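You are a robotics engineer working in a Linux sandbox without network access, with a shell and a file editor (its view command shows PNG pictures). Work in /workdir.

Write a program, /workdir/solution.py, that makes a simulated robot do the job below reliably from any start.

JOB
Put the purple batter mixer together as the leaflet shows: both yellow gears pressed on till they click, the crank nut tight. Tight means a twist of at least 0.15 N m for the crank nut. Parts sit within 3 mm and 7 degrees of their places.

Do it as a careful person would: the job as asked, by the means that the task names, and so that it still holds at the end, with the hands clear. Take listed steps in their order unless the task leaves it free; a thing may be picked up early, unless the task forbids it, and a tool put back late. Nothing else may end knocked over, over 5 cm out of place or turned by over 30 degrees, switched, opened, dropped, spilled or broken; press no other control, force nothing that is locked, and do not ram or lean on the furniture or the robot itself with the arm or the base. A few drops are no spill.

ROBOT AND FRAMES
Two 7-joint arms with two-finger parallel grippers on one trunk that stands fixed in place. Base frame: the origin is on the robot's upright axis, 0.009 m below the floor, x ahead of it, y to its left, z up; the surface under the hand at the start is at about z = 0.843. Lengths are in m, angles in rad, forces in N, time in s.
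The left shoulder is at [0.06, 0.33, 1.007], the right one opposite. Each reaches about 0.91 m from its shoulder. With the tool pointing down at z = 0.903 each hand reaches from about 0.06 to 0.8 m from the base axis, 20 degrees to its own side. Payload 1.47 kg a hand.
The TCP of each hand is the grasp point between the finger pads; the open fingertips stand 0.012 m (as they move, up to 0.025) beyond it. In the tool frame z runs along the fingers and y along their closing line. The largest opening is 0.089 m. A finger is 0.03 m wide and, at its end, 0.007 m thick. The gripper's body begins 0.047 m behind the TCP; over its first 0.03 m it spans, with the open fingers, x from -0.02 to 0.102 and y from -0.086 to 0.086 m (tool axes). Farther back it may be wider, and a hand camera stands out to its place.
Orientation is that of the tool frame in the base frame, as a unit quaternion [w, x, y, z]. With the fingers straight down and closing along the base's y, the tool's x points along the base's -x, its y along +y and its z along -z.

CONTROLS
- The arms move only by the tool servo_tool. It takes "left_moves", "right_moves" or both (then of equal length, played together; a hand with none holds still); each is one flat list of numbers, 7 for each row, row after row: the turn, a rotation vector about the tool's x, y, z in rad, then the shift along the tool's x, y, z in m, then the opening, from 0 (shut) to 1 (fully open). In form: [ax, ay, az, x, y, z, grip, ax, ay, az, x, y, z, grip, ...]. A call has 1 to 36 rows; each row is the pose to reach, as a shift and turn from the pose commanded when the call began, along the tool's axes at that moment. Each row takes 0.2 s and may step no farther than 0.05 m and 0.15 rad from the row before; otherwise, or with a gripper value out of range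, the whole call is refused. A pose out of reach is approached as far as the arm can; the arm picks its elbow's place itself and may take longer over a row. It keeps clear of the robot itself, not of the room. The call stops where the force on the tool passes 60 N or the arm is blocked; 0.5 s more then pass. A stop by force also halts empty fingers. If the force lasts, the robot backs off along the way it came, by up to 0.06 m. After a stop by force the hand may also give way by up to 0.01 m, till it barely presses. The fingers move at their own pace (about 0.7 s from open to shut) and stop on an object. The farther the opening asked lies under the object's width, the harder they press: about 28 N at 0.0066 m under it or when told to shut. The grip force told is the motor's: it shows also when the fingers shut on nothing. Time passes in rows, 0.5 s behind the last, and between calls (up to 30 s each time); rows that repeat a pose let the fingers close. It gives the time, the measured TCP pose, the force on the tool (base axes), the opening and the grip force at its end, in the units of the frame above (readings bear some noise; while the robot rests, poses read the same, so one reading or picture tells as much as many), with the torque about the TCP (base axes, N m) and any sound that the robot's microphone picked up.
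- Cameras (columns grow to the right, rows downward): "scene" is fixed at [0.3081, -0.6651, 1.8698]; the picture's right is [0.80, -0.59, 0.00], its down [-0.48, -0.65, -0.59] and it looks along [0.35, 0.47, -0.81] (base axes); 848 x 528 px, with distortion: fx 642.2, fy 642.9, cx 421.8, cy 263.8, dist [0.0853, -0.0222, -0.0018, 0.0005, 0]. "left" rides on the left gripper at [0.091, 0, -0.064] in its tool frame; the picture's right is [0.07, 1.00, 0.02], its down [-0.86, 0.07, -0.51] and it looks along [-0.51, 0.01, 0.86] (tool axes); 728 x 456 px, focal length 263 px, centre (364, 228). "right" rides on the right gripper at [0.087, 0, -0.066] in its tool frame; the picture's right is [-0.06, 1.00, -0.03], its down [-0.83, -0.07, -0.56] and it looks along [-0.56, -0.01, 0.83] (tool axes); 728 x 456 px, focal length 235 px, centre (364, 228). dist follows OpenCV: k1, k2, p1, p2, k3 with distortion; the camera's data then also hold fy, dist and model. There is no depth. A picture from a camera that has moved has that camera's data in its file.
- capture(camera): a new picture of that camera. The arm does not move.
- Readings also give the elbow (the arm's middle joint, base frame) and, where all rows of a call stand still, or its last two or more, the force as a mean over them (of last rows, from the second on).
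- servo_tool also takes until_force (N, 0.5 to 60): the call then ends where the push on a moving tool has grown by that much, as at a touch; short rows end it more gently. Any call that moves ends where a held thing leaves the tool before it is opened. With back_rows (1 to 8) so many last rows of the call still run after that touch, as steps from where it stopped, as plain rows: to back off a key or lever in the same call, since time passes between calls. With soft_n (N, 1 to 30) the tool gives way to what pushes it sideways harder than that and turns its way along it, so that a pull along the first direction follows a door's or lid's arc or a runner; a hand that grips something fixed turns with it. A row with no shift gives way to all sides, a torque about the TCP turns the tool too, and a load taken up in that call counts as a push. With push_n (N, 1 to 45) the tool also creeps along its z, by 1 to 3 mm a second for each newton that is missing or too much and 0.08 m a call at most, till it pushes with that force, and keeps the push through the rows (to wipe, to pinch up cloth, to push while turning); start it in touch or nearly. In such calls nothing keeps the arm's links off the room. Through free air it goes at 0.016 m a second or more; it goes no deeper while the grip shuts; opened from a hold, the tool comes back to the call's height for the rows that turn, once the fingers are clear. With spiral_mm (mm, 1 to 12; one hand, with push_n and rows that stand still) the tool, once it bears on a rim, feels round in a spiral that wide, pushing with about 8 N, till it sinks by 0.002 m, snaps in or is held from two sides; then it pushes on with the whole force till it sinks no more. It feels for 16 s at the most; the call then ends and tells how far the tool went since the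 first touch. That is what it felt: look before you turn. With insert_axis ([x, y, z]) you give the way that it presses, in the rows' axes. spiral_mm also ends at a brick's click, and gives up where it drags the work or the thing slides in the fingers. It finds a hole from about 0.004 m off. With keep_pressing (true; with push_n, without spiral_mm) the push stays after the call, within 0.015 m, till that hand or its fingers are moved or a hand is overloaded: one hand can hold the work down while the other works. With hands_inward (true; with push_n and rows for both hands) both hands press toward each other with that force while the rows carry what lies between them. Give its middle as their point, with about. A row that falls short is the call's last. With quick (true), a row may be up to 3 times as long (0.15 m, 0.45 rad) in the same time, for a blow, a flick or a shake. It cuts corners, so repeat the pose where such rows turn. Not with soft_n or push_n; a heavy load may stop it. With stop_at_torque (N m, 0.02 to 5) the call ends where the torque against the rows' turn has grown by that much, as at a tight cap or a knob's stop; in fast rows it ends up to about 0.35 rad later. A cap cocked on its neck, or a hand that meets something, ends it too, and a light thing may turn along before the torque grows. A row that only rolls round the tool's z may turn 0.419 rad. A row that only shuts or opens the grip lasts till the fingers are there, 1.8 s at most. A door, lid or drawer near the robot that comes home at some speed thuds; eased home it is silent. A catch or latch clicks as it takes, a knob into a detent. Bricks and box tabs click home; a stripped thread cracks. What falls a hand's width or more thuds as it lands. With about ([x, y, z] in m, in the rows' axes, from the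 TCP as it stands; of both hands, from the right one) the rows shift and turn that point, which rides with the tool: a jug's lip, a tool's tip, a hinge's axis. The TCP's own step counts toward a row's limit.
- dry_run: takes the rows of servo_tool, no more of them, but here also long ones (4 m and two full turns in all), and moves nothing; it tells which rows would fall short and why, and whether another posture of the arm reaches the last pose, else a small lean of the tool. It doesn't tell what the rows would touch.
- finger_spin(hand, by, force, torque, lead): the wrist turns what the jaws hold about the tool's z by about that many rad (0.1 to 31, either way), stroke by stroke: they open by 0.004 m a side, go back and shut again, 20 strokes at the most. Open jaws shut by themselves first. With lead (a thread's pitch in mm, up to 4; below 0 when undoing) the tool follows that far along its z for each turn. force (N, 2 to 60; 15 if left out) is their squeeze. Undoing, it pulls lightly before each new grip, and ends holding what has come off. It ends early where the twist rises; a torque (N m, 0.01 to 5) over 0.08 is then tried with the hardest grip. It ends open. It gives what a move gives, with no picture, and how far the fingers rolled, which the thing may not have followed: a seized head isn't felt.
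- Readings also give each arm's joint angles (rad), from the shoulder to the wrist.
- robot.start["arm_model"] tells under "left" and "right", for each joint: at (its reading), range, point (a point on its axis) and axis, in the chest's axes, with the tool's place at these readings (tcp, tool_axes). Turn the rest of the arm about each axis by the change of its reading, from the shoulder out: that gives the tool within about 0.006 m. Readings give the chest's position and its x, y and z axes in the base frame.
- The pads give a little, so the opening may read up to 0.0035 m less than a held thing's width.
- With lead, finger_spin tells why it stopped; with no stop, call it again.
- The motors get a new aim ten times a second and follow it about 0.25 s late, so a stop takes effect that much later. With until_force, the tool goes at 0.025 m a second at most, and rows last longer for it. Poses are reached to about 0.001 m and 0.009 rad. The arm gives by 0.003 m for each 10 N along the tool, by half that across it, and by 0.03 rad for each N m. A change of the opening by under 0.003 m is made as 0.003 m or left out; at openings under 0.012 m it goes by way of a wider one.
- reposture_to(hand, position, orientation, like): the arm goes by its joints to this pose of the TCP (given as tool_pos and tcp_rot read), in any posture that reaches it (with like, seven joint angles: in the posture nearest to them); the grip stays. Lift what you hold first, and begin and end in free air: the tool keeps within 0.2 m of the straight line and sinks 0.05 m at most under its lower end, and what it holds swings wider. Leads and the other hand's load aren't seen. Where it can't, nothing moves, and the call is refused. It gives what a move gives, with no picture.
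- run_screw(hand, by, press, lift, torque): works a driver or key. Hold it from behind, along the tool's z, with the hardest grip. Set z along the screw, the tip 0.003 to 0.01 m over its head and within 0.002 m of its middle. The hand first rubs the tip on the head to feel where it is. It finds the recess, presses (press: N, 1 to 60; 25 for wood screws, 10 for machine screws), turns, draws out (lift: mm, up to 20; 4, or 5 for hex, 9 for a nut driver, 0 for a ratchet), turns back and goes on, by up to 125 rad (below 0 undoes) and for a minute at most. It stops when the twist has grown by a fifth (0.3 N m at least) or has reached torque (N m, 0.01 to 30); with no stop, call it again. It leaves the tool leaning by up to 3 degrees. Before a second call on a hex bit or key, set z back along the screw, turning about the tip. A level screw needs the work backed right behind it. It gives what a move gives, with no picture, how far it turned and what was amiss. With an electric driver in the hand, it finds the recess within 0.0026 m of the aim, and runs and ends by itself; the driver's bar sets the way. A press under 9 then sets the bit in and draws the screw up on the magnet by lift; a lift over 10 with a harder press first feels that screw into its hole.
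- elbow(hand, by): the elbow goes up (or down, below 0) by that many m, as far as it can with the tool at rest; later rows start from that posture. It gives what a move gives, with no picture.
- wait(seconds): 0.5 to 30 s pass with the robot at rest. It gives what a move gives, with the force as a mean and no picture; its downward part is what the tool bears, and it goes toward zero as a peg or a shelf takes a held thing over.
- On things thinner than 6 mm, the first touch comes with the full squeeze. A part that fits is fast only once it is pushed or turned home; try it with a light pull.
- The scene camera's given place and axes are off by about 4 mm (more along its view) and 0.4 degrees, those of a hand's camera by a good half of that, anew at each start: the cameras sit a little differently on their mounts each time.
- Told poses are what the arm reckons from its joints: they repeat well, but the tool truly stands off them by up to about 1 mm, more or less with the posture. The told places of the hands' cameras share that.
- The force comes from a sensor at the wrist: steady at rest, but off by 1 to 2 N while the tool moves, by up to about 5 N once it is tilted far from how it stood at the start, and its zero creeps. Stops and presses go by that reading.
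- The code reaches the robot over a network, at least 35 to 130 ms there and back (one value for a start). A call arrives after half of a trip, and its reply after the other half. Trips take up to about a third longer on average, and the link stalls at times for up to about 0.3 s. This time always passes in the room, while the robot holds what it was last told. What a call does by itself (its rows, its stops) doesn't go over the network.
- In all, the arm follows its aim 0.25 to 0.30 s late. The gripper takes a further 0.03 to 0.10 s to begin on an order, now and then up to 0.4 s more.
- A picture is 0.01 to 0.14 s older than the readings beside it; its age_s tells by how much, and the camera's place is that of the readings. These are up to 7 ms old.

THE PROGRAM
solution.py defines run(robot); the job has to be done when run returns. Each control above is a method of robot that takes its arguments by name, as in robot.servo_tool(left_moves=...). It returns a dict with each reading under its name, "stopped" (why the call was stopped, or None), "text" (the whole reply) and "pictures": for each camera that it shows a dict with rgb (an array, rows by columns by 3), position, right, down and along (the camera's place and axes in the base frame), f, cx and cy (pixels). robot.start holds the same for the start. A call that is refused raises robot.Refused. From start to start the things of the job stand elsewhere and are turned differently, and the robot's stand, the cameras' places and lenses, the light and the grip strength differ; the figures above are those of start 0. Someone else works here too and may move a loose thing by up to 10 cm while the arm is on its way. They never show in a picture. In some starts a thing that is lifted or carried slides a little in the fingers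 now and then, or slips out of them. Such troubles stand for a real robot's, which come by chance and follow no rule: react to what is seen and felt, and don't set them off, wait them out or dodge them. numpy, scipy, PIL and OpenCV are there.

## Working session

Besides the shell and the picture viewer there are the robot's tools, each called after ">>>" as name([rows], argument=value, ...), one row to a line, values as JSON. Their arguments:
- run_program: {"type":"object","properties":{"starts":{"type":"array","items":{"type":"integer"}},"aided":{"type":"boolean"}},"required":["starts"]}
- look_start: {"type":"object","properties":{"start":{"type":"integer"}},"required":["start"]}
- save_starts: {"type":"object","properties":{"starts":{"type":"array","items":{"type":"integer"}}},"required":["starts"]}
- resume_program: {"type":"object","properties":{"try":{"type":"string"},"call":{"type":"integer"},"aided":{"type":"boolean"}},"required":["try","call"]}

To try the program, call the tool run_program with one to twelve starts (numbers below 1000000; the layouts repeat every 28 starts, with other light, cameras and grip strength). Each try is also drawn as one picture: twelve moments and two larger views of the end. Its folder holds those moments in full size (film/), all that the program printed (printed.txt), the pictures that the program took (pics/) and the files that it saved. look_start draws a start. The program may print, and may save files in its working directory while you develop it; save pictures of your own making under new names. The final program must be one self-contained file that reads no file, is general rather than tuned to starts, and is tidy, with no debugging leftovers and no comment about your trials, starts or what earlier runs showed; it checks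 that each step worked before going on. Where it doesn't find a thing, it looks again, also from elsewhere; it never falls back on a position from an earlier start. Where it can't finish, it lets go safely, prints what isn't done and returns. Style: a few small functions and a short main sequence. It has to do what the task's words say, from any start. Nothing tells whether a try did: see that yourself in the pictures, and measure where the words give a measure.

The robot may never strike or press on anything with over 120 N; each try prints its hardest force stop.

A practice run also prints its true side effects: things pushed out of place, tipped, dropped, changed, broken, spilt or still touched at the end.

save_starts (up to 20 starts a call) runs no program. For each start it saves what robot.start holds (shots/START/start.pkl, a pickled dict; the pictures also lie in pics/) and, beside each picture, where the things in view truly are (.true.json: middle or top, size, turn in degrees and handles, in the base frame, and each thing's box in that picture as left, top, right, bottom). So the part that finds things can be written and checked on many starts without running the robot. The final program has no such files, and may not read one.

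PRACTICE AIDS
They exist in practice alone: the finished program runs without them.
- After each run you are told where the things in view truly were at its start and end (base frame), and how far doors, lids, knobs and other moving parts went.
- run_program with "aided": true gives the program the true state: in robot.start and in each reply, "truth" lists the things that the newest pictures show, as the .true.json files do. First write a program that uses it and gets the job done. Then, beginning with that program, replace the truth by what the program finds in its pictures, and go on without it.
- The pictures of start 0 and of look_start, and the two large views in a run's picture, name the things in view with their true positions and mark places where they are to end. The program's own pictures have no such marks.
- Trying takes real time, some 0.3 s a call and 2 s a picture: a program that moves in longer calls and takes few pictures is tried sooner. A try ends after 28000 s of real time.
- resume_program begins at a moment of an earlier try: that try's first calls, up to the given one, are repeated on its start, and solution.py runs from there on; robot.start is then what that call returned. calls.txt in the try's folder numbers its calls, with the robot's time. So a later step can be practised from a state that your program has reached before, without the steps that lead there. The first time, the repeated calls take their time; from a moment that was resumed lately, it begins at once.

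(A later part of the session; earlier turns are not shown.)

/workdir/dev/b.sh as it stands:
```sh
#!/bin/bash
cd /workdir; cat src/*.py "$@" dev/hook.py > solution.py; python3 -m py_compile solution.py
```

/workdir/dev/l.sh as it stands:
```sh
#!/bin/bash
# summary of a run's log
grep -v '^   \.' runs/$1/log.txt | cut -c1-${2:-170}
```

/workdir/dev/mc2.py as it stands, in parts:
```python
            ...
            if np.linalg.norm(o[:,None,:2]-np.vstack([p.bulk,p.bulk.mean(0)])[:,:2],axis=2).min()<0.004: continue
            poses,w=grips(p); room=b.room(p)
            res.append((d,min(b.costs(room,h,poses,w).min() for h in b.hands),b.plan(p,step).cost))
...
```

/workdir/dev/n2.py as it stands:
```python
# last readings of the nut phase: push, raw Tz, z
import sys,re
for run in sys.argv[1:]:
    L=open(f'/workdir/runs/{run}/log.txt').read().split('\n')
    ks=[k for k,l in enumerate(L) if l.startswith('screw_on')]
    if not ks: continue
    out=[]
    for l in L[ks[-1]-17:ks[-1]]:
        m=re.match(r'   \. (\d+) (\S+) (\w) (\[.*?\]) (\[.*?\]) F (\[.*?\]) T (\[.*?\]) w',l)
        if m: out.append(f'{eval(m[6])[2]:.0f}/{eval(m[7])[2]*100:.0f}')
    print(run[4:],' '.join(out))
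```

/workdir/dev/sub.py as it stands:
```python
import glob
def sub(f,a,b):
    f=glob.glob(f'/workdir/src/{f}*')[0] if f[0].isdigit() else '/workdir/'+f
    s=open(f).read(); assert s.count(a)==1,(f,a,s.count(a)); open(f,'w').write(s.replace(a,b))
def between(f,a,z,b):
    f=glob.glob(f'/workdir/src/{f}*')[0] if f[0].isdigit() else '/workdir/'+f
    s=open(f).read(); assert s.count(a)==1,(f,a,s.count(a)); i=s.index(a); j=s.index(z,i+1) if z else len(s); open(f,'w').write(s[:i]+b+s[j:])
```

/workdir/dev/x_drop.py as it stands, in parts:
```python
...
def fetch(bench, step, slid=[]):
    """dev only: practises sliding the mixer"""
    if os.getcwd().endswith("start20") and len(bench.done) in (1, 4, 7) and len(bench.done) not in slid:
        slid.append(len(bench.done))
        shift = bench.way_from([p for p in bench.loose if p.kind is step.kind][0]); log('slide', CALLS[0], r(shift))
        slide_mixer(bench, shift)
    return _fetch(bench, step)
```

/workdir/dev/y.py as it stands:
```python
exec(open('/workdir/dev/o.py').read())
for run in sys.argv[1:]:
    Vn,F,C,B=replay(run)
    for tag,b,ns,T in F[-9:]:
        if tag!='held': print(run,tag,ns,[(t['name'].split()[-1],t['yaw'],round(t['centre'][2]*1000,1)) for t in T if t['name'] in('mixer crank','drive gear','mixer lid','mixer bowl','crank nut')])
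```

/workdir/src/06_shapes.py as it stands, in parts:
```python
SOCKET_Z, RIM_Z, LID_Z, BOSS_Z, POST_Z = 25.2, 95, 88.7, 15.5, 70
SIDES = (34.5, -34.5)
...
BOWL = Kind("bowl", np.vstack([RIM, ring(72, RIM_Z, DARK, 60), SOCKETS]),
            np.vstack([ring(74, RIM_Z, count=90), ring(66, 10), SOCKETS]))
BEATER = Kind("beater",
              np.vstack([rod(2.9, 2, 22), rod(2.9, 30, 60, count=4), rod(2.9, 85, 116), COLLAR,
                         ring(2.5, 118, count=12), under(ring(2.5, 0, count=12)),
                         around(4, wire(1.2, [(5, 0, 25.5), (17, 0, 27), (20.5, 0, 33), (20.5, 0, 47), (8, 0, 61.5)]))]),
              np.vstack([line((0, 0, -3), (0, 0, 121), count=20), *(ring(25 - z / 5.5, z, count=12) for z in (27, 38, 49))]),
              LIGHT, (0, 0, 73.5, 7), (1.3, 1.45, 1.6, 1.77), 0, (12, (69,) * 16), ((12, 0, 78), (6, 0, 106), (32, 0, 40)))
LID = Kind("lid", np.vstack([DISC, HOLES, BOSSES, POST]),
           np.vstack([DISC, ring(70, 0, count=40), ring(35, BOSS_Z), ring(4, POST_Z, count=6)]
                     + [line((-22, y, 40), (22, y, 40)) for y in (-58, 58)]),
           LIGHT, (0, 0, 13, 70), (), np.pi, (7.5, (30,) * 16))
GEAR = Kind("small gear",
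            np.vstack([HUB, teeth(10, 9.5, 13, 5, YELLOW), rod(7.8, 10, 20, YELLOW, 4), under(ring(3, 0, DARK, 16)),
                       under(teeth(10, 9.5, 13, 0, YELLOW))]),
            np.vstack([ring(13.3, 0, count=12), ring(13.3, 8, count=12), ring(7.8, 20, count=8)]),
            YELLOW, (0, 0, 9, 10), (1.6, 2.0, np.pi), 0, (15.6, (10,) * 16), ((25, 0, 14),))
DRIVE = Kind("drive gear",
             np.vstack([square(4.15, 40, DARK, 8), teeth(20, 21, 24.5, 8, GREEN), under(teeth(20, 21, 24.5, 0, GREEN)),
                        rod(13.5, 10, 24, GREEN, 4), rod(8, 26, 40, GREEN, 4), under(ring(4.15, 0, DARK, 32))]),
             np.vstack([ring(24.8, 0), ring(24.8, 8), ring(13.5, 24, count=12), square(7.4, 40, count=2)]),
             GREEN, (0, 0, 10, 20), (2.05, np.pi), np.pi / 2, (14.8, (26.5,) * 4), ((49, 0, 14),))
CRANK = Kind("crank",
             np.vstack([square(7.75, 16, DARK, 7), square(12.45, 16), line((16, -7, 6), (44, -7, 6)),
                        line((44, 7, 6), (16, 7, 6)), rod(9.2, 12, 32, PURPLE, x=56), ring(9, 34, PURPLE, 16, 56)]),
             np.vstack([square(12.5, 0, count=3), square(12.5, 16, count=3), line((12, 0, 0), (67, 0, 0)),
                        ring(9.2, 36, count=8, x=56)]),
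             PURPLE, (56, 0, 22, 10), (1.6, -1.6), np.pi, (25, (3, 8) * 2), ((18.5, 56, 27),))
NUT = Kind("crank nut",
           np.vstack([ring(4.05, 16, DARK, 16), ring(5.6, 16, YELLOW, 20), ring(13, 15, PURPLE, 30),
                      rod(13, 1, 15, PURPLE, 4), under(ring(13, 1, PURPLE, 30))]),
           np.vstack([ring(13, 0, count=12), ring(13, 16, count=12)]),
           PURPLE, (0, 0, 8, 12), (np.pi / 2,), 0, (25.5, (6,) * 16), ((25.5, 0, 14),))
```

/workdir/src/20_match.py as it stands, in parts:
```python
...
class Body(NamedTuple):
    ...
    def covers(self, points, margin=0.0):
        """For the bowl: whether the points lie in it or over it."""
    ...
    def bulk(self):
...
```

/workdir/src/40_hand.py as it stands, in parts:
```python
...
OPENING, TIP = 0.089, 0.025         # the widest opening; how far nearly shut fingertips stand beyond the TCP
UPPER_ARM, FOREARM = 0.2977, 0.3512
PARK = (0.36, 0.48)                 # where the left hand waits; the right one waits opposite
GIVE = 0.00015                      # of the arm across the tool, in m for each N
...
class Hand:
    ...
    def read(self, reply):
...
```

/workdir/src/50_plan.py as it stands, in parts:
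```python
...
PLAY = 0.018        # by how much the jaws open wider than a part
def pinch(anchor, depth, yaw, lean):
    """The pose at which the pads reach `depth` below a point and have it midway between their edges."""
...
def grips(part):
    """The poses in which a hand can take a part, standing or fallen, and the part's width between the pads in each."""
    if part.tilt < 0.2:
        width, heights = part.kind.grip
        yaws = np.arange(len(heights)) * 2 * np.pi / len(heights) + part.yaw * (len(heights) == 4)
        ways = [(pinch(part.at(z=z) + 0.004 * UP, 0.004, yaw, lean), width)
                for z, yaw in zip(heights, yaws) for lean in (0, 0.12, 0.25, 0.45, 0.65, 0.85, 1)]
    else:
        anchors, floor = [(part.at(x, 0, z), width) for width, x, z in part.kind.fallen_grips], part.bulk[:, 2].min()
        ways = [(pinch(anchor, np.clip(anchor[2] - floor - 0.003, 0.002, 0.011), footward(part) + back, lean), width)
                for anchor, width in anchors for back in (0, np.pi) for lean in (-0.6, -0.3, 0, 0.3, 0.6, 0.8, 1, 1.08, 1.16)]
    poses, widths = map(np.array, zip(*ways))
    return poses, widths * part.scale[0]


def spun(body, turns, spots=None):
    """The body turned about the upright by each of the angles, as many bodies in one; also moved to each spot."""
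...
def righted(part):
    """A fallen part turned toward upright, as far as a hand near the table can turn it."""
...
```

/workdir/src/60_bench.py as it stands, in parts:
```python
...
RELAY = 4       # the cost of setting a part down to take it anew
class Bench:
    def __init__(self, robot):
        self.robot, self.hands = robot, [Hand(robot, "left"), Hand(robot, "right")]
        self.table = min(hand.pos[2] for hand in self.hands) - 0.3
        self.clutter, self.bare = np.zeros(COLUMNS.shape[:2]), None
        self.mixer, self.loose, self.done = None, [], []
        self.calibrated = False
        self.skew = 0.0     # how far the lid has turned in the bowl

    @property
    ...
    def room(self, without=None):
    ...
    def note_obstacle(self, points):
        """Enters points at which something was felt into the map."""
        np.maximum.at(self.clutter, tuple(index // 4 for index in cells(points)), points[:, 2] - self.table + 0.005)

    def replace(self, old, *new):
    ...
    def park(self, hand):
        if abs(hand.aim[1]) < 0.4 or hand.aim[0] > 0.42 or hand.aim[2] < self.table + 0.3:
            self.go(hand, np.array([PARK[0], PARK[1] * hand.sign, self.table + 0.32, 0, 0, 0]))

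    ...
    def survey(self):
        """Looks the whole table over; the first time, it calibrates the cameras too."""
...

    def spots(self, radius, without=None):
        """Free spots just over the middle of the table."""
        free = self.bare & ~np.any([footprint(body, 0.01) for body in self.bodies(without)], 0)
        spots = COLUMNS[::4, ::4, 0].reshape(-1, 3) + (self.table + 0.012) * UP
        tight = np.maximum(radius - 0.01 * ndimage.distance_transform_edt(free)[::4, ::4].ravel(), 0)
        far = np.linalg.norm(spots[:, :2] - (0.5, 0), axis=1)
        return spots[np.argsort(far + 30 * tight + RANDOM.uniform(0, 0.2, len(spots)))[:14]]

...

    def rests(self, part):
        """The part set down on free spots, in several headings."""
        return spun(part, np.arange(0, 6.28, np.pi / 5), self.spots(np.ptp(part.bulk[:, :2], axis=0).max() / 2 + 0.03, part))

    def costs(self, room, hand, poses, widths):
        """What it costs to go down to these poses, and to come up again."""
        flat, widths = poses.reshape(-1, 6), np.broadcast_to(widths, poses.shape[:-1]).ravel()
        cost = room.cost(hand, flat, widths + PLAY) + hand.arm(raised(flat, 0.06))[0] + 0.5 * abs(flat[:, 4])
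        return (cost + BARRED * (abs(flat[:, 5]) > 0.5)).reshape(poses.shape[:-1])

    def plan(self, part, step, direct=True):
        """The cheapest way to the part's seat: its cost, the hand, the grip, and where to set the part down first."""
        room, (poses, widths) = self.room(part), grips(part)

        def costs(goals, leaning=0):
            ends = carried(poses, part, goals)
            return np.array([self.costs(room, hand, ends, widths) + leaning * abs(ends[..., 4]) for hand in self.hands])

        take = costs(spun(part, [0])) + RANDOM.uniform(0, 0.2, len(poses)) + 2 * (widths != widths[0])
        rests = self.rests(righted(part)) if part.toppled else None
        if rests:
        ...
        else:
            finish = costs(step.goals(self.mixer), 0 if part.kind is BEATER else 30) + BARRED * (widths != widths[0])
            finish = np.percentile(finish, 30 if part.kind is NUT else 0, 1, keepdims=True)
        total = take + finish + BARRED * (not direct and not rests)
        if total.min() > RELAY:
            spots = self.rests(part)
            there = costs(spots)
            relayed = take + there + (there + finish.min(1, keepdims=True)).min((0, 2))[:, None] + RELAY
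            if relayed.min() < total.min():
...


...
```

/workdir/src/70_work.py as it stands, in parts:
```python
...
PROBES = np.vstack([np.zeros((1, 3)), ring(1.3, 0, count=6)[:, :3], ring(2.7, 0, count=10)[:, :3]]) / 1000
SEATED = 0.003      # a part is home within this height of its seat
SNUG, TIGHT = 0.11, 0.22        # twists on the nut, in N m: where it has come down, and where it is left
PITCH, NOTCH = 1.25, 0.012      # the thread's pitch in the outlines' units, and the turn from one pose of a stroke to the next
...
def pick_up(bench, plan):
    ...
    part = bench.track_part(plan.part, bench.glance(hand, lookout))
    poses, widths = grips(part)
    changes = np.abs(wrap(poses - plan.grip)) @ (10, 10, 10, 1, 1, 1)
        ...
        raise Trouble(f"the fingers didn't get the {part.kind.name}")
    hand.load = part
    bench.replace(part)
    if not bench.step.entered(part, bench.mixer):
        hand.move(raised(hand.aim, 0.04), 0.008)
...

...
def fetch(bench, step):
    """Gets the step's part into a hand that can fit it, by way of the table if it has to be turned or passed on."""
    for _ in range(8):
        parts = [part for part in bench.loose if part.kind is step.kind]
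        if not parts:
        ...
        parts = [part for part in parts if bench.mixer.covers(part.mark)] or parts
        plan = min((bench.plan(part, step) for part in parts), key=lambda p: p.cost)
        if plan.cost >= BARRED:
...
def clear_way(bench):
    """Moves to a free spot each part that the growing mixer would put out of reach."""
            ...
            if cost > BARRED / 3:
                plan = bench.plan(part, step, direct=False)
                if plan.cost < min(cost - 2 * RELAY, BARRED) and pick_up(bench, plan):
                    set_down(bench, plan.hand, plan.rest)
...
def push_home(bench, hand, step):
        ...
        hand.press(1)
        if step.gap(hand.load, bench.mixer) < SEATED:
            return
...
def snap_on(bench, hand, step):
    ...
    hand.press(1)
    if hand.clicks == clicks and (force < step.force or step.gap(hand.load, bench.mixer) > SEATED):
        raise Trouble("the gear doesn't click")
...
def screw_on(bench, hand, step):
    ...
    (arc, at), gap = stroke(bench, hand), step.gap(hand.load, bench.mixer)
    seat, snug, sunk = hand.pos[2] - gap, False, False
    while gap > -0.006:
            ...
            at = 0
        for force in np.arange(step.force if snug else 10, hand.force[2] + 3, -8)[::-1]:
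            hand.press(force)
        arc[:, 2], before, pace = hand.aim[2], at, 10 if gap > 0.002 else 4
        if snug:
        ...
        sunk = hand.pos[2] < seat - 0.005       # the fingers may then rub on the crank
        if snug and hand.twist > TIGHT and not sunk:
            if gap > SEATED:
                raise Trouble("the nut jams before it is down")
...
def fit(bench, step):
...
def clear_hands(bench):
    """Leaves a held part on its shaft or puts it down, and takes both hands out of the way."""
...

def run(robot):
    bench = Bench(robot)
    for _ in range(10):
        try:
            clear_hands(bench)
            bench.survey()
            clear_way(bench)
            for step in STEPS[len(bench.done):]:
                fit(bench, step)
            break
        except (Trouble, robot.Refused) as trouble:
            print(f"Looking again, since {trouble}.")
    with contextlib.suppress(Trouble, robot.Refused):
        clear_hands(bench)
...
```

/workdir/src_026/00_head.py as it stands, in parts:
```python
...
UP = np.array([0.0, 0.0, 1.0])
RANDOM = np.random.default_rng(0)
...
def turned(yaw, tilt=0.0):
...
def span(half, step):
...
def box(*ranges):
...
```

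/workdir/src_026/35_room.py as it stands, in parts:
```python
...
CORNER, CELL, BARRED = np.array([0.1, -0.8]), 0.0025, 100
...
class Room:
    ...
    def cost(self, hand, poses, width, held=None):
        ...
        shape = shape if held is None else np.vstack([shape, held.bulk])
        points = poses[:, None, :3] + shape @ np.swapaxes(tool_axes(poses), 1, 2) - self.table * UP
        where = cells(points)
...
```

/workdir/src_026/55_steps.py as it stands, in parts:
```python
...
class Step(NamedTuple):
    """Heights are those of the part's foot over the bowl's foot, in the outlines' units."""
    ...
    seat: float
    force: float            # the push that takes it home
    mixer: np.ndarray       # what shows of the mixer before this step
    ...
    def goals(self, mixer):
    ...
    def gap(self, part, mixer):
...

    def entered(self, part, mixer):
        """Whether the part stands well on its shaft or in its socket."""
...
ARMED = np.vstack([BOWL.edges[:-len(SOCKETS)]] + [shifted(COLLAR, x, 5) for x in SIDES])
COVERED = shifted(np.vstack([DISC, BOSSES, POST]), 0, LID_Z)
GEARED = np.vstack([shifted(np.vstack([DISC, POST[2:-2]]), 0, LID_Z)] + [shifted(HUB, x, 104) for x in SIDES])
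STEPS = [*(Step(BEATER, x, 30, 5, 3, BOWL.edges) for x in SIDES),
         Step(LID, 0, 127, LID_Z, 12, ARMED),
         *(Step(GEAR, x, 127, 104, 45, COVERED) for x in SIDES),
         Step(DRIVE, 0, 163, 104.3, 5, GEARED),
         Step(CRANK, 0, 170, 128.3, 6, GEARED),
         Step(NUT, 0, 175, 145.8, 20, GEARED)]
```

```bash
cd /workdir && PYTHONPATH=dev python3 - <<'E'
from sub import *
# relay
sub('60','''    def spots(self, radius, without=None):
        """Free spots just over the middle of the table."""''','''    def spots(self, radius, without=None):
        """Free spots near the middle of the table."""''')
sub('60','(self.table + 0.012) * UP','self.table * UP')
between('60','    def rests(self, part):','    def costs(','''    def rests(self, part, air=0.012):
        """The part just over free spots, in several headings."""
        spots = self.spots(np.ptp(part.bulk[:, :2], axis=0).max() / 2 + 0.03, part)
        return spun(part, np.arange(0, 6.28, np.pi / 5), spots + air * UP)

''')
sub('60','''    def plan(self, part, step, direct=True):
        """The cheapest way to the part's seat: its cost, the hand, the grip, and where to set the part down first."""''','''    def plan(self, part, step, relay=RELAY):
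        """The cheapest way to the part's seat, straight or by way of the table."""''')
sub('60','''        total = take + finish + BARRED * (not direct and not rests)
        if total.min() > RELAY:
            spots = self.rests(part)''','''        total = take + finish
        if total.min() > relay:
            spots = self.rests(part, 0)''')
sub('60','[:, None] + RELAY','[:, None] + relay')
sub('60','0 if part.kind is BEATER else 30)','0 if part.kind is BEATER else 50)')
sub('70','''    for _ in range(8):
        parts''','''    for count in range(1, 9):
        parts''')
sub('70','(bench.plan(part, step) for part in parts)','(bench.plan(part, step, count * RELAY) for part in parts)')
sub('70','''                plan = bench.plan(part, step, direct=False)
                if plan.cost < min(cost - 2 * RELAY, BARRED) and pick_up''','''                plan = bench.plan(part, step, relay=-BARRED)
                if plan.cost + BARRED < min(cost - 3 * RELAY, BARRED) and pick_up''')
# slack
sub('55','''    force: float            #''','''    slack: float            # it is home within this height of its seat
    force: float            #''')
sub('55','''    def entered(self''','''    def home(self, part, mixer):
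        return self.gap(part, mixer) < self.slack * mixer.scale[1]

    def entered(self''')
between('55','STEPS = [',None,'''STEPS = [*(Step(BEATER, x, 30, 5, 8, 3, BOWL.edges) for x in SIDES),
         Step(LID, 0, 127, LID_Z, 3.2, 12, ARMED),
         *(Step(GEAR, x, 127, 104, 3, 45, COVERED) for x in SIDES),
         Step(DRIVE, 0, 163, 104.3, 4.5, 5, GEARED),
         Step(CRANK, 0, 170, 128.3, 6, 6, GEARED),
         Step(NUT, 0, 175, 145.8, 4, 20, GEARED)]
''')
sub('70','SEATED = 0.003      # a part is home within this height of its seat\n','')
sub('70','        if step.gap(hand.load, bench.mixer) < SEATED:','        if step.home(hand.load, bench.mixer):')
sub('70','or step.gap(hand.load, bench.mixer) > SEATED):','or not step.home(hand.load, bench.mixer)):')
sub('70','if gap > SEATED:','if gap > step.slack * bench.mixer.scale[1]:')
# nut
sub('70','SNUG, TIGHT = 0.11, 0.22        #','SNUG, TIGHT = 0.11, 0.2         #')
sub('70','seat, snug, sunk = hand.pos[2] - gap, False, False','seat, push, snug, sunk = hand.pos[2] - gap, step.force, False, False')
sub('70','np.arange(step.force if snug else 10,','np.arange(push if snug else 10,')
sub('70','arc[:, 2], before, pace = hand.aim[2], at, 10 if gap > 0.002 else 4','arc[:, 2], before, twist, pace = hand.aim[2], at, hand.twist, 10 if gap > 0.002 else 4')
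sub('70','''        if snug and hand.twist > TIGHT and not sunk:
''','''        if sunk:
            push = max(push - 3, 10)
        elif snug and (min(twist, hand.twist) > TIGHT or hand.twist > 1.35 * TIGHT):
''')
between('70','def run(robot):','    with contextlib.suppress(Trouble, robot.Refused):','''def run(robot):
    bench, setbacks = Bench(robot), []
    while len(bench.done) < len(STEPS) and setbacks.count(len(bench.done)) < 7:
        try:
            clear_hands(bench)
            bench.survey()
            clear_way(bench)
            for step in STEPS[len(bench.done):]:
                fit(bench, step)
        except (Trouble, robot.Refused) as trouble:
            print(f"Looking again, since {trouble}.")
            setbacks.append(len(bench.done))
''')
# park looking down
sub('40','PARK = (0.36, 0.48) ','PARK = (0.4, 0.48)  ')
sub('60','hand.aim[0] > 0.42 or','hand.aim[0] > 0.44 or')
sub('60','self.table + 0.32, 0, 0, 0]))','self.table + 0.32, 0, 0.45, 0]))')
E
bash dev/l.sh 031_start9 150 | grep -v '^stock \(lid\|crank\|beater\)\|^mixer' | sed -n '/dropped for/,$p' | sed -E 's/\[([0-9]+, ){2,}[0-9]+\]//; s/, /,/g; s/\.0([],])/\1/g' | grep -v "drive gear at .61\|gear at .70" | head -52
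```

```text
TROUBLE 274 it was dropped for practice
stock small gear at [522,170,789] yaw -77 tilt 0 ERR [0.3,-0.5,-0.4] true yaw 121.0 tilt 0 0.70
plan 335 small gear 0.5 right [0.71,-0.19,0.81,0,0,0] 
held 70 small gear at [566,-47,957] yaw -97 tilt 0 ERR [0.2,-0.6,0.1] true yaw -90.0 tilt 0 slid [-0,0,-0.1] [0,-0.1,-8.4] 0.26
lower 369 [0.4,0.3,1]
snap_on 372 [0.4,-0.1,-0.1]
plan 374 small gear 1.7 right [0.52,0.17,0.81,2.36,0,0] 
part  small gear at [522,169,789] yaw -78 tilt 0 ERR [0.2,-0.8,-0.1] true yaw 121.0 tilt 0 moved [-0.1,-0.3,0.4] 0.70
held 76 small gear at [496,-39,959] yaw 128 tilt 0 ERR [-0.2,-0.5,-0.4] true yaw -37.0 tilt 0 slid [-0,0.4,-1.1] [-0,0.1,-1] 0.32
TROUBLE 406 it was dropped for practice
stock small gear at [511,-26,888] yaw -57 tilt 8 ERR [0.6,0.1,0.1] true yaw -39.0 tilt 8 0.70
plan 470 small gear 9.5 right [0.51,-0.03,0.92,3.14,0.45,0] [0.42,0.16,0.83,-0,0.45,0]
part  small gear at [512,-25,885] yaw -57 tilt 8 ERR [2.1,0.5,-2.7] true yaw -39.0 tilt 8 moved [1.5,0.4,-2.8] 0.68
TROUBLE 487 no hand can get at the small gear
stock small gear at [511,-26,888] yaw 15 tilt 8 ERR [-0.3,-0.5,-0.1] true yaw -39.0 tilt 8 0.70
plan 546 small gear 9.5 right [0.51,-0.03,0.92,3.14,0.45,0] [0.35,-0.04,0.83,1.88,0.45,0]
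part  small gear at [511,-25,888] yaw 16 tilt 8 ERR [-0.2,-0.5,-0.4] true yaw -39.0 tilt 8 moved [0.2,0.1,-0.3] 0.75
TROUBLE 562 no hand can get at the small gear
stock small gear at [511,-25,888] yaw -57 tilt 8 ERR [-0.1,-0.2,-0.3] true yaw -38.0 tilt 8 0.71
plan 628 small gear 7.6 right [0.51,-0.03,0.92,1.96,0.85,0] [0.43,0.2,0.83,1.96,0.85,0]
part  small gear at [511,-25,887] yaw -56 tilt 8 ERR [-0.1,-0.2,-0.8] true yaw -38.0 tilt 8 moved [0,-0,-0.6] 0.81
plan 645 small gear 13.0 right [0.51,-0.03,0.92,3.14,0.45,0] [0.38,0.04,0.83,-0,0.45,0]
part  small gear at [512,-25,887] yaw -56 tilt 8 ERR [0.5,-0.2,-1.4] true yaw -38.0 tilt 8 moved [0.6,0,-0.6] 0.69
plan 662 small gear 19.2 right [0.51,-0.03,0.91,1.96,0.85,0] [0.46,0.16,0.83,0.08,0.85,-0]
part  small gear at [511,-25,887] yaw -56 tilt 8 ERR [0.1,0,-0.7] true yaw -38.0 tilt 7 moved [-0.4,0.2,0.7] 0.76
plan 678 small gear 19.2 right [0.51,-0.03,0.92,1.96,0.85,0] [0.46,0.12,0.83,0.08,0.85,-0]
part  small gear at [511,-25,888] yaw -56 tilt 8 ERR [0.2,-0.1,-0.4] true yaw -38.0 tilt 7 moved [0.1,-0.2,0.3] 0.79
plan 695 small gear 19.8 right [0.51,-0.03,0.92,1.96,0.85,0] [0.42,0.08,0.83,0.08,0.85,-0]
part  small gear at [511,-25,887] yaw -57 tilt 8 ERR [0.1,0.1,-0.6] true yaw -38.0 tilt 7 moved [-0.1,0.2,-0.2] 0.77
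plan 712 small gear 19.7 right [0.51,-0.03,0.92,1.96,0.85,0] [0.42,0.08,0.83,0.08,0.85,-0]
part  small gear at [511,-25,888] yaw -56 tilt 8 ERR [0.1,-0.1,0.3] true yaw -38.0 tilt 7 moved [0,-0.2,0.9] 0.79
plan 729 small gear 19.1 right [0.51,-0.03,0.92,1.96,0.85,0] [0.46,0.16,0.83,0.08,0.85,0]
part  small gear at [511,-25,887] yaw -57 tilt 8 ERR [0.1,0,-1.1] true yaw -38.0 tilt 7 moved [-0,0.1,-1.4] 0.77
plan 746 small gear 19.4 right [0.51,-0.03,0.91,1.96,0.85,0] [0.42,0.12,0.83,0.08,0.85,-0]
part  small gear at [511,-25,887] yaw -56 tilt 8 ERR [0.1,-0.1,-0.7] true yaw -38.0 tilt 7 moved [-0.1,-0.1,0.4] 0.79
TROUBLE 763 the small gear doesn't come to lie so that it can be fitted
stock small gear at [511,-25,888] yaw -56 tilt 7 ERR [0.1,0.1,-0.2] true yaw -38.0 tilt 7 0.73
plan 822 small gear 8.5 right [0.52,-0.03,0.92,2.75,0.65,0] [0.5,0.13,0.83,-0.39,0.65,0]
part  small gear at [511,-25,888] yaw -56 tilt 7 ERR [0,0.1,-0.3] true yaw -38.0 tilt 7 moved [-0.1,0,-0.1] 0.77
plan 851 small gear 0.9 left [0.5,0.12,0.82,0,0.12,0] 
part  small gear at [504,125,789] yaw -60 tilt 0 ERR [0.2,0.3,-0.2] true yaw 137.0 tilt 0 moved [-1.7,1.9,0.4] 0.74
held 179 small gear at [529,-6,956] yaw -161 tilt 0 ERR [-0.4,-0.3,-0.5] true yaw 22.0 tilt 0 slid [0,0.4,-0] [-0.4,-0.1,3.1] 0.31
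lower 889 [-0.2,-0.8,1.5]
snap_on 892 [-0.2,-1,0]
plan 894 drive gear 0.7 left [0.61,0.31,0.83,-1.37,0,0] 
held 185 drive gear at [534,-39,967] yaw -97 tilt 0 ERR [0.1,-0.3,0.4] true yaw 173.0 tilt 0 slid [-0.1,-0.4,-1.5] [-0,-0,-4] 0.37
TROUBLE 926 it was dropped for practice
stock drive gear at [499,-76,894] yaw -52 tilt 117 ERR [-0.3,-0.4,0.4] true yaw 112.0 tilt 117 0.42
TROUBLE 986 no hand can get at the drive gear
stock drive gear at [499,-76,895] yaw 167 tilt 117 ERR [-0.5,-0.3,0.7] true yaw 112.0 tilt 117 0.41
TROUBLE 1043 no hand can get at the drive gear
stock drive gear at [499,-77,895] yaw 112 tilt 116 ERR [-0.4,-0.6,0.9] true yaw 112.0 tilt 117 0.45
```

```bash
cd /workdir && python3 - <<'E' > tmp/mc3.py
s=open('dev/mc2.py').read()
print(s.replace('rng=','''_grips=grips
def grips(part):
    poses,widths=_grips(part); P,W=[],[]
    for yaw in np.arange(0,6.28,np.pi/12):
        local=part.bulk@turned(yaw); mid=(local.min(0)+local.max(0))/2
        for dx in (-0.008,0,0.008):
            if np.ptp(local[:,1])<0.07: P.append(pinch(turned(yaw)@(mid+(dx,0,0)),0.002,yaw,0)); W.append(np.ptp(local[:,1])-0.006)
    return np.vstack([poses,*P]),np.r_[widths,W]
rng=''',1))
E
python3 tmp/mc3.py | cut -c1-80
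```

```text
small gear 0.0 no take 0 no plan 0 of 20 ; d []
small gear 2.0 no take 0 no plan 0 of 20 ; d []
small gear 3.1 no take 0 no plan 0 of 20 ; d []
drive gear 0.0 no take 0 no plan 0 of 13 ; d []
drive gear 2.0 no take 0 no plan 0 of 20 ; d []
crank 0.0 no take 0 no plan 0 of 20 ; d []
crank 1.6 no take 3 no plan 3 of 20 ; d [37.0, 49.0, 54.0]
crank nut 0.0 no take 8 no plan 8 of 20 ; d [43.0, 44.0, 45.0, 48.0, 52.0, 53.0,
crank nut 1.6 no take 2 no plan 2 of 20 ; d [44.0, 53.0]
```

```bash
cd /workdir && PYTHONPATH=dev python3 - <<'E'
from sub import *
sub('50','''def grips(part):
    """The poses in which a hand can take a part, standing or fallen, and the part's width between the pads in each."""''','''def grips(part, cramped=False):
    """The poses in which a hand can take a part, standing or fallen, and the part's width between the pads in each.

    In a cramped place, any grip across the whole part will do to get it out."""''')
sub('50','''    poses, widths = map(np.array, zip(*ways))
''','''    for yaw, aside in box(span(3, np.pi / 12), span(0.008, 0.008)) if cramped else ():
        local = part.bulk @ turned(yaw)
        middle, width = (local.min(0) + local.max(0)) / 2 + (aside, 0, 0), np.ptp(local[:, 1]) - 0.006
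        ways += [(pinch(turned(yaw) @ middle, 0.002, yaw, 0), width / part.scale[0])] * int(width + PLAY < OPENING)
    poses, widths = map(np.array, zip(*ways))
''')
sub('60','''    def costs(self, room''','''    def grips(self, part):
        return grips(part, self.covered and self.mixer.covers(part.mark))

    def costs(self, room''')
sub('60','self.room(part), grips(part)','self.room(part), self.grips(part)')
sub('70','widths = grips(part)','widths = bench.grips(part)')
between('60','        take = costs(spun','        total = take + finish','''        makeshift = widths != widths[0]
        take = costs(spun(part, [0])) + RANDOM.uniform(0, 0.2 + 4 * self.bumps, len(poses)) + 2 * makeshift
        rests = self.rests(righted(part)) if part.toppled else None
        if rests:
            finish = costs(rests)
        else:
            finish = costs(step.goals(self.mixer), 0 if part.kind is BEATER else 50)
            finish = np.percentile(finish, 30 if part.kind is NUT else 0, 1, keepdims=True)
        finish += BARRED * makeshift
''')
sub('60','''        self.calibrated = False
''','''        self.calibrated = False
        self.bumps = 0      # how often the fingers have met something since they last took a part
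''')
sub('60','''        """Enters points at which something was felt into the map."""
''','''        """Enters points at which something was felt into the map."""
        self.bumps += 1
''')
sub('70','''    hand.load = part
    bench.replace(part)
''','''    hand.load, bench.bumps = part, 0
    bench.replace(part)
''')
sub('dev/mc2.py','grips(p)','b.grips(p)')
E
python3 dev/mc2.py | cut -c1-45; sed -i 's/^DROP = .*/DROP = (4, 5, 6, 7) if os.getcwd().endswith("start9") else ()/; s/endswith("start20")/endswith("startX")/' dev/x_drop.py; bash dev/b.sh dev/x_drop.py
```

```text
small gear 0.0 no take 0 no plan 0 of 20 ; d 
small gear 2.0 no take 0 no plan 0 of 20 ; d 
small gear 3.1 no take 0 no plan 0 of 20 ; d 
drive gear 0.0 no take 0 no plan 0 of 13 ; d 
drive gear 2.0 no take 0 no plan 0 of 20 ; d 
crank 0.0 no take 9 no plan 9 of 20 ; d [55.0
crank 1.6 no take 2 no plan 2 of 20 ; d [37.0
crank nut 0.0 no take 8 no plan 8 of 20 ; d [
crank nut 1.6 no take 2 no plan 2 of 20 ; d [
```

>>> run_program(starts=[9,3,4,5,7,11], aided=true)

```text
start 9: the program ran to its end; ended at 3242 s after 1609 calls; force stops 0; side effects: none; picture: runs/032_start9/film.png
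truly, at the start (base frame, m): mixer bowl middle [0.53, -0.043, 0.825], turned -7.0 degrees; wire beater middle [0.785, -0.041, 0.836], turned -31.0 degrees; wire beater middle [0.816, 0.055, 0.836], turned -121.0 degrees; mixer lid middle [0.557, -0.228, 0.813], turned -178.0 degrees; drive gear middle [0.612, 0.307, 0.798], turned 102.0 degrees; mixer crank middle [0.675, -0.442, 0.797], turned -55.0 degrees; small gear middle [0.522, 0.17, 0.789], turned 121.0 degrees; small gear middle [0.704, -0.184, 0.789], turned -64.0 degrees; crank nut middle [0.515, 0.221, 0.787], turned 7.0 degrees; beater holder middle [0.615, 0.15, 0.794], turned -138.0 degrees
truly, at the end (base frame, m): mixer bowl middle [0.491, -0.116, 0.825], turned -9.0 degrees; mixer lid middle [0.491, -0.118, 0.898], turned 175.0 degrees; drive gear middle [0.491, -0.117, 0.899], turned -179.0 degrees; mixer crank middle [0.52, -0.117, 0.919], turned 1.0 degrees; small gear middle [0.455, -0.114, 0.889], turned -53.0 degrees; small gear middle [0.527, -0.122, 0.889], turned -133.0 degrees; crank nut middle [0.491, -0.118, 0.927], turned 33.0 degrees; pepper mill middle [0.567, -0.565, 0.905], turned 21.0 degrees
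Looking again, since the part slid in the fingers.
Looking again, since the part slipped out of the fingers.
Looking again, since the part slid in the fingers.
Looking again, since the part slipped out of the fingers.
Looking again, since it was dropped for practice.
Looking again, since it was dropped for practice.
Looking again, since it was dropped for practice.
Looking again, since it was dropped for practice.
Looking again, since the part slipped out of the fingers.
The nut holds a twist of 0.31 N m.
The mixer is put together.

start 3: the program ran to its end; ended at 1388 s after 660 calls; force stops 0; side effects: none; picture: runs/032_start3/film.png
truly, at the start (base frame, m): mixer bowl middle [0.469, 0.003, 0.682], turned 35.0 degrees; wire beater middle [0.739, -0.046, 0.656], turned 138.0 degrees; wire beater middle [0.748, 0.153, 0.656], turned 15.0 degrees; mixer lid middle [0.422, -0.199, 0.671], turned -93.0 degrees; drive gear middle [0.704, 0.357, 0.658], turned 89.0 degrees; mixer crank middle [0.704, -0.24, 0.657], turned 27.0 degrees; small gear middle [0.653, 0.008, 0.65], turned 162.0 degrees; small gear middle [0.762, 0.253, 0.65], turned -52.0 degrees; crank nut middle [0.777, -0.328, 0.648], turned 67.0 degrees; beater holder middle [0.578, 0.163, 0.654], turned -74.0 degrees; coffee crock middle [0.864, 0.401, 0.725], turned -174.0 degrees
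truly, at the end (base frame, m): mixer bowl middle [0.469, 0.004, 0.682], turned 35.0 degrees; wire beater middle [0.438, -0.018, 0.696], turned 20.0 degrees; mixer lid middle [0.469, 0.004, 0.747], turned -146.0 degrees; drive gear middle [0.469, 0.004, 0.747], turned -59.0 degrees; mixer crank middle [0.495, 0.02, 0.766], turned 31.0 degrees; small gear middle [0.501, 0.025, 0.739], turned 141.0 degrees; small gear middle [0.438, -0.018, 0.739], turned -104.0 degrees; crank nut middle [0.469, 0.004, 0.772], turned 157.0 degrees; plastic beaker middle [0.672, -0.509, 0.707], turned -162.0 degrees
The nut holds a twist of 0.23 N m.
The mixer is put together.

start 4: the program ran to its end; ended at 1368 s after 634 calls; force stops 0; side effects: none; picture: runs/032_start4/film.png
truly, at the start (base frame, m): mixer bowl middle [0.575, -0.101, 0.685], turned 143.0 degrees; wire beater middle [0.468, 0.077, 0.659], turned 49.0 degrees; wire beater middle [0.725, 0.228, 0.659], turned 78.0 degrees; mixer lid middle [0.485, -0.336, 0.675], turned -154.0 degrees; drive gear middle [0.409, -0.015, 0.662], turned -41.0 degrees; mixer crank middle [0.691, -0.307, 0.66], turned -84.0 degrees; small gear middle [0.45, -0.194, 0.654], turned -133.0 degrees; small gear middle [0.667, -0.437, 0.654], turned 147.0 degrees; crank nut middle [0.663, 0.061, 0.652], turned 137.0 degrees; beater holder middle [0.613, 0.13, 0.658], turned -103.0 degrees; plastic beaker middle [0.577, 0.354, 0.709], turned 129.0 degrees; plastic bottle middle [0.542, -0.551, 0.735], turned -4.0 degrees; flour cup middle [0.407, -0.576, 0.692], turned 43.0 degrees; batter mixer leaflet middle [0.858, -0.037, 0.755], turned -91.0 degrees
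truly, at the end (base frame, m): mixer bowl middle [0.576, -0.1, 0.685], turned 144.0 degrees; wire beater middle [0.548, -0.079, 0.699], turned -175.0 degrees; mixer lid middle [0.574, -0.1, 0.749], turned 141.0 degrees; drive gear middle [0.575, -0.1, 0.75], turned -132.0 degrees; mixer crank middle [0.596, -0.118, 0.768], turned -41.0 degrees; small gear middle [0.548, -0.078, 0.742], turned -37.0 degrees; small gear middle [0.601, -0.122, 0.742], turned 141.0 degrees; crank nut middle [0.574, -0.1, 0.774], turned 41.0 degrees; plastic bottle middle [0.542, -0.551, 0.735], turned -4.0 degrees; flour cup middle [0.407, -0.576, 0.692], turned 43.0 degrees; plastic beaker middle [0.577, 0.354, 0.709], turned 129.0 degrees
The nut holds a twist of 0.24 N m.
The mixer is put together.

start 5: the program ran to its end; ended at 2193 s after 1166 calls; force stops 0; side effects: none; picture: runs/032_start5/film.png
truly, at the start (base frame, m): mixer bowl middle [0.628, -0.032, 0.766], turned -77.0 degrees; wire beater middle [0.467, 0.199, 0.735], turned 75.0 degrees; wire beater middle [0.591, 0.386, 0.735], turned -125.0 degrees; mixer lid middle [0.641, -0.298, 0.754], turned -144.0 degrees; drive gear middle [0.547, 0.089, 0.74], turned -67.0 degrees; mixer crank middle [0.771, -0.095, 0.738], turned -104.0 degrees; small gear middle [0.471, 0.038, 0.731], turned -80.0 degrees; small gear middle [0.77, -0.165, 0.731], turned -122.0 degrees; crank nut middle [0.413, 0.105, 0.729], turned -103.0 degrees; beater holder middle [0.584, 0.223, 0.735], turned -49.0 degrees
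truly, at the end (base frame, m): mixer bowl middle [0.629, -0.032, 0.766], turned -77.0 degrees; wire beater middle [0.637, -0.067, 0.781], turned 43.0 degrees; mixer lid middle [0.629, -0.034, 0.836], turned -75.0 degrees; drive gear middle [0.63, -0.033, 0.837], turned -76.0 degrees; mixer crank middle [0.637, -0.061, 0.857], turned -76.0 degrees; small gear middle [0.638, -0.067, 0.828], turned 101.0 degrees; small gear middle [0.62, 0.0, 0.828], turned -3.0 degrees; crank nut middle [0.629, -0.034, 0.864], turned 88.0 degrees; beater holder middle [0.584, 0.223, 0.735], turned -49.0 degrees; flour cup middle [0.751, 0.502, 0.77], turned -128.0 degrees
Looking again, since the beater doesn't find its way in.
Looking again, since the part slipped out of the fingers.
Looking again, since the crank has turned in the fingers.
Looking again, since the part slipped out of the fingers.
The nut holds a twist of 0.32 N m.
The mixer is put together.

start 7: the program ran to its end; ended at 1198 s after 597 calls; force stops 0; side effects: none; picture: runs/032_start7/film.png
truly, at the start (base frame, m): 
truly, at the end (base frame, m): mixer bowl middle [0.543, -0.106, 0.765], turned 16.0 degrees; wire beater middle [0.51, -0.115, 0.782], turned -132.0 degrees; mixer lid middle [0.543, -0.106, 0.839], turned -166.0 degrees; drive gear middle [0.543, -0.106, 0.84], turned 14.0 degrees; mixer crank middle [0.57, -0.099, 0.861], turned 14.0 degrees; small gear middle [0.51, -0.115, 0.831], turned 18.0 degrees; small gear middle [0.577, -0.097, 0.831], turned -14.0 degrees; crank nut middle [0.543, -0.106, 0.869], turned 95.0 degrees
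The nut holds a twist of 0.32 N m.
The mixer is put together.

start 11: the program ran to its end; ended at 1451 s after 772 calls; force stops 0; side effects: none; picture: runs/032_start11/film.png
truly, at the start (base frame, m): mixer bowl middle [0.642, -0.095, 0.846], turned -163.0 degrees; wire beater middle [0.544, 0.014, 0.857], turned 158.0 degrees; wire beater middle [0.607, 0.258, 0.857], turned 122.0 degrees; mixer lid middle [0.397, -0.176, 0.834], turned -133.0 degrees; drive gear middle [0.373, 0.157, 0.82], turned -101.0 degrees; mixer crank middle [0.689, -0.379, 0.818], turned 14.0 degrees; small gear middle [0.741, 0.236, 0.81], turned 150.0 degrees; small gear middle [0.711, -0.218, 0.81], turned -123.0 degrees; crank nut middle [0.537, 0.121, 0.809], turned 178.0 degrees; coffee crock middle [0.572, 0.443, 0.88], turned -38.0 degrees; beater holder middle [0.416, 0.007, 0.815], turned -4.0 degrees; pepper mill middle [0.512, -0.421, 0.912], turned -165.0 degrees
truly, at the end (base frame, m): mixer bowl middle [0.642, -0.093, 0.846], turned -164.0 degrees; mixer lid middle [0.641, -0.093, 0.917], turned -164.0 degrees; drive gear middle [0.64, -0.093, 0.918], turned -72.0 degrees; mixer crank middle [0.667, -0.084, 0.938], turned 18.0 degrees; small gear middle [0.608, -0.103, 0.909], turned 16.0 degrees; small gear middle [0.675, -0.084, 0.909], turned -61.0 degrees; crank nut middle [0.641, -0.093, 0.945], turned 77.0 degrees; pepper mill middle [0.512, -0.421, 0.912], turned -165.0 degrees; coffee crock middle [0.572, 0.443, 0.88], turned -38.0 degrees
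Looking again, since the fingers didn't get the drive gear.
Looking again, since the part slipped out of the fingers.
The nut holds a twist of 0.25 N m.
The mixer is put together.
```

```bash
cd /workdir; rm -rf src_032; cp -r src src_032; bash dev/s.sh 032_start9 032_start5 032_start11 | cut -c1-1700; bash dev/s.sh 032_start3 032_start4 032_start7 | grep '^cal'; bash dev/l.sh 032_start5 175 | grep -B3 "TROUBLE.*\(way in\|turned\)" | sed -E 's/\[([0-9]+, ){4,}[0-9]+\]//; s/, /,/g'; python3 dev/y.py 032_start9 | tail -12 | cut -c12- | sed -E 's/\[([0-9]+, ){4,}[0-9]+\]//; s/[ '"'"']//g; s/\.0//g'
```

```text
== 032_start9
 106 beater c1.2 l 0.65 lower -1.4 home -1.4 | 147 beater c1.0 r 0.65 TROUBLE 174 the part slid in the fingers TROUBLE 175 the part slipped out of the fingers | 234 beater c10.3 l 0.3> TROUBLE 257 the part slid in the fingers | 332 beater c8.7 l 0.0> | 360 beater c4.9 r 1.0 TROUBLE 383 the part slipped out of the fingers | 440 beater c7.6 r -0.6> | 465 beater c2.8 r 1.0 lower -0.1 home -0.1 | 514 lid c0.2 r 0.0 lower 0.3 home 0.6 | 554 small gear c0.5 r 0.0 lower 0.9 snap_on -0.3 | 593 small gear c1.2 l 0.0 TROUBLE 628 it was dropped for practice | 691 small gear c7.9 l 0.0> | 718 small gear c1.0 r 0.6> | 750 small gear c15.0 r -0.6> | 761 small gear c0.9 l 0.0 lower 0.8 snap_on -0.6 | 803 drive gear c0.6 l 0.0 TROUBLE 836 it was dropped for practice | 899 drive gear c7.3 l 0.0> | 926 drive gear c0.7 r 0.6> | 957 drive gear c0.4 l 0.0> | 974 drive gear c0.6 l 0.0 lower -0.9 home -0.9 | 1011 crank c0.6 r 0.0 TROUBLE 1046 it was dropped for practice | 1120 crank c0.9 l 0.6> | 1143 crank c0.8 l 0.8> | 1159 crank c22.8 r 0.6> | 1188 crank c0.8 r -0.3> | 1212 crank c2.1 l 0.12 lower 12.4 home -1.0 | 1253 crank nut c0.6 l 0.0 TROUBLE 1285 it was dropped for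 practice | 1349 crank nut c8.1 l 0.0> | 1377 crank nut c0.9 l -0.6> | 1403 crank nut c1.5 r 0.12 lower 12.9 TROUBLE 1448 the part slipped out of the fingers | 1513 crank nut c1.2 r 0.0 screw_on -0.7 cpu 334.88212592800005 
cal [0.5, 0.2, -0.1] skew 0.1 skew -0.1 skew 1.1 skew -1.3 
== 032_start5
 103 beater c7.8 l 0.0> | 130 beater c4.0 l 1.08 TROUBLE 198 the beater doesn't find its way in | 276 beater c8.2 r 0.0> | 302 beater c3.5 r 1.08 lower 1.0 home 1.0 | 348 beater c10.2 l -0.6> | 379 beater c4.8 r 1.08 lower 2.3 home 2.9 | 448 lid c0.2 r 0.0 TROUBLE 465 the part slipped out of the fingers | 537 lid c0.3 r 0.0 lower 0.5 home 0.9 | 576 small gear c0.6 r 0.0 lower 2.0 snap_on 0.6 | 614 small gear c6.6 r 0.85> | 641 small gear c0.6 r 0.0 lower 2.6 snap_on -0.2 | 682 drive gear c0.7 r 0.0 lower 2.4 home 2.2 | 721 crank c20.3 r 0.25> | 749 crank c0.9 r 0.0 TROUBLE 777 the crank has turned in the fingers | 859 crank c0.6 r 0.0 TROUBLE 882 the part slipped out of the fingers | 958 crank c1.4 r -0.6> | 983 crank c5.0 l 0.0 lower 0.8 home 1.4 | 1027 crank nut c0.5 r 0.0 lower 5.9 screw_on -1.0 cpu 177.07962202299998 
cal [1.5, 0.3, -1.0] skew 1.6 skew 0.1 skew 2.9 skew -0.7 
== 032_start11
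 113 beater c1.1 r 0.12 lower -0.5 home -0.5 | 150 beater c0.8 l 0.45 lower -0.8 home -0.9 | 194 lid c0.4 r 0.0 lower 0.6 home 0.8 | 238 small gear c6.4 r 0.0 lower 1.0 snap_on -1.0 | 282 small gear c5.8 l 0.25> | 310 small gear c0.7 r 0.0 lower 0.4 snap_on -1.3 | 355 drive gear c0.8 r 0.0 TROUBLE 372 the fingers didn't get the drive gear | 441 drive gear c0.8 r 0.0 lower 0.9 home 0.9 | 481 crank c4.0 r 0.0 TROUBLE 500 the part slipped out of the fingers | 569 crank c4.0 r 0.0 lower 18.4 home 3.7 | 607 crank nut c1.2 r 0.0 lower 6.2 screw_on -2.1 cpu 95.21977016 
cal [0.5, -0.5, -0.2] skew 0.3 skew 0.1 skew 2.4 skew 0.6 
cal [0.1, 0.1, 0.0] skew 0.1 skew 1.1 skew 1.6 skew 0.8 
cal [0.4, 0.6, 0.3] skew -0.5 skew 0.4 skew -2.5 skew -1.8 
cal [0.9, 0.3, 0.8] skew 1.1 skew 2.9 skew 1.5 skew -1.7 
part [28,29,30] beater at [428.0,-189.0,735.0] yaw 151 tilt 102 ERR [1.5,-0.7,-0.3] true yaw 163.0 tilt 102 moved [-1.6,-5.1,0.2] 0.69
mixer [31,32,33] bowl at [629.0,-32.0,765.0] yaw -76 tilt 0 ERR [1.1,0.0,-1.2] true yaw -77.0 tilt 0 moved 0.6 skew 0.0 0.89
held 33 beater at [637.0,-65.0,877.0] yaw 28 tilt 0 ERR [1.0,1.6,-0.8] true yaw -13.0 tilt 5 slid [0.7,-0.8,0.8] [6.7,0.1,8.0] 0.62
TROUBLE 198 the beater doesn't find its way in
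--
plan 749 crank 0.9 right [0.45,-0.01,0.76,2.27,0.0,0.0] 
part [117,118,119] crank at [474.0,11.0,738.0] yaw 40 tilt 0 ERR [-0.3,-0.1,-0.2] true yaw 40.0 tilt 0 moved [1.0,0.2,-3.8] 0.72
mixer [120,121,122] bowl at [626.0,-33.0,764.0] yaw -75 tilt 0 ERR [-0.6,-1.5,-1.7] true yaw -76.0 tilt 0 moved 0.6 skew 1.4 0.84
TROUBLE 777 the crank has turned in the fingers
mixer[232,233,234][(bowl,-11,825),(lid,175,898),(gear,179,899),(crank,-1,919),(nut,-18,890)]
part[248,249,250][(bowl,-11,825),(lid,175,898),(gear,179,899),(crank,-1,919),(nut,-18,890)]
part[251,252,253][(bowl,-11,825),(lid,175,898),(gear,179,899),(crank,-1,919),(nut,57,793)]
part[254,255,256][(bowl,-11,825),(lid,175,898),(gear,179,899),(crank,-1,919),(nut,76,787)]
mixer[257,258,259][(bowl,-11,825),(lid,175,898),(gear,179,899),(crank,-1,919),(nut,69,959)]
mixer[260,261,262][(bowl,-9,825),(lid,177,898),(gear,-176,899),(crank,4,919),(nut,-117,933)]
part[276,277,278][(bowl,-9,825),(lid,177,898),(gear,-176,899),(crank,4,919),(nut,-117,933)]
mixer[279,280,281][(bowl,-9,825),(lid,175,898),(gear,-179,899),(crank,1,919),(nut,33,927)]
```

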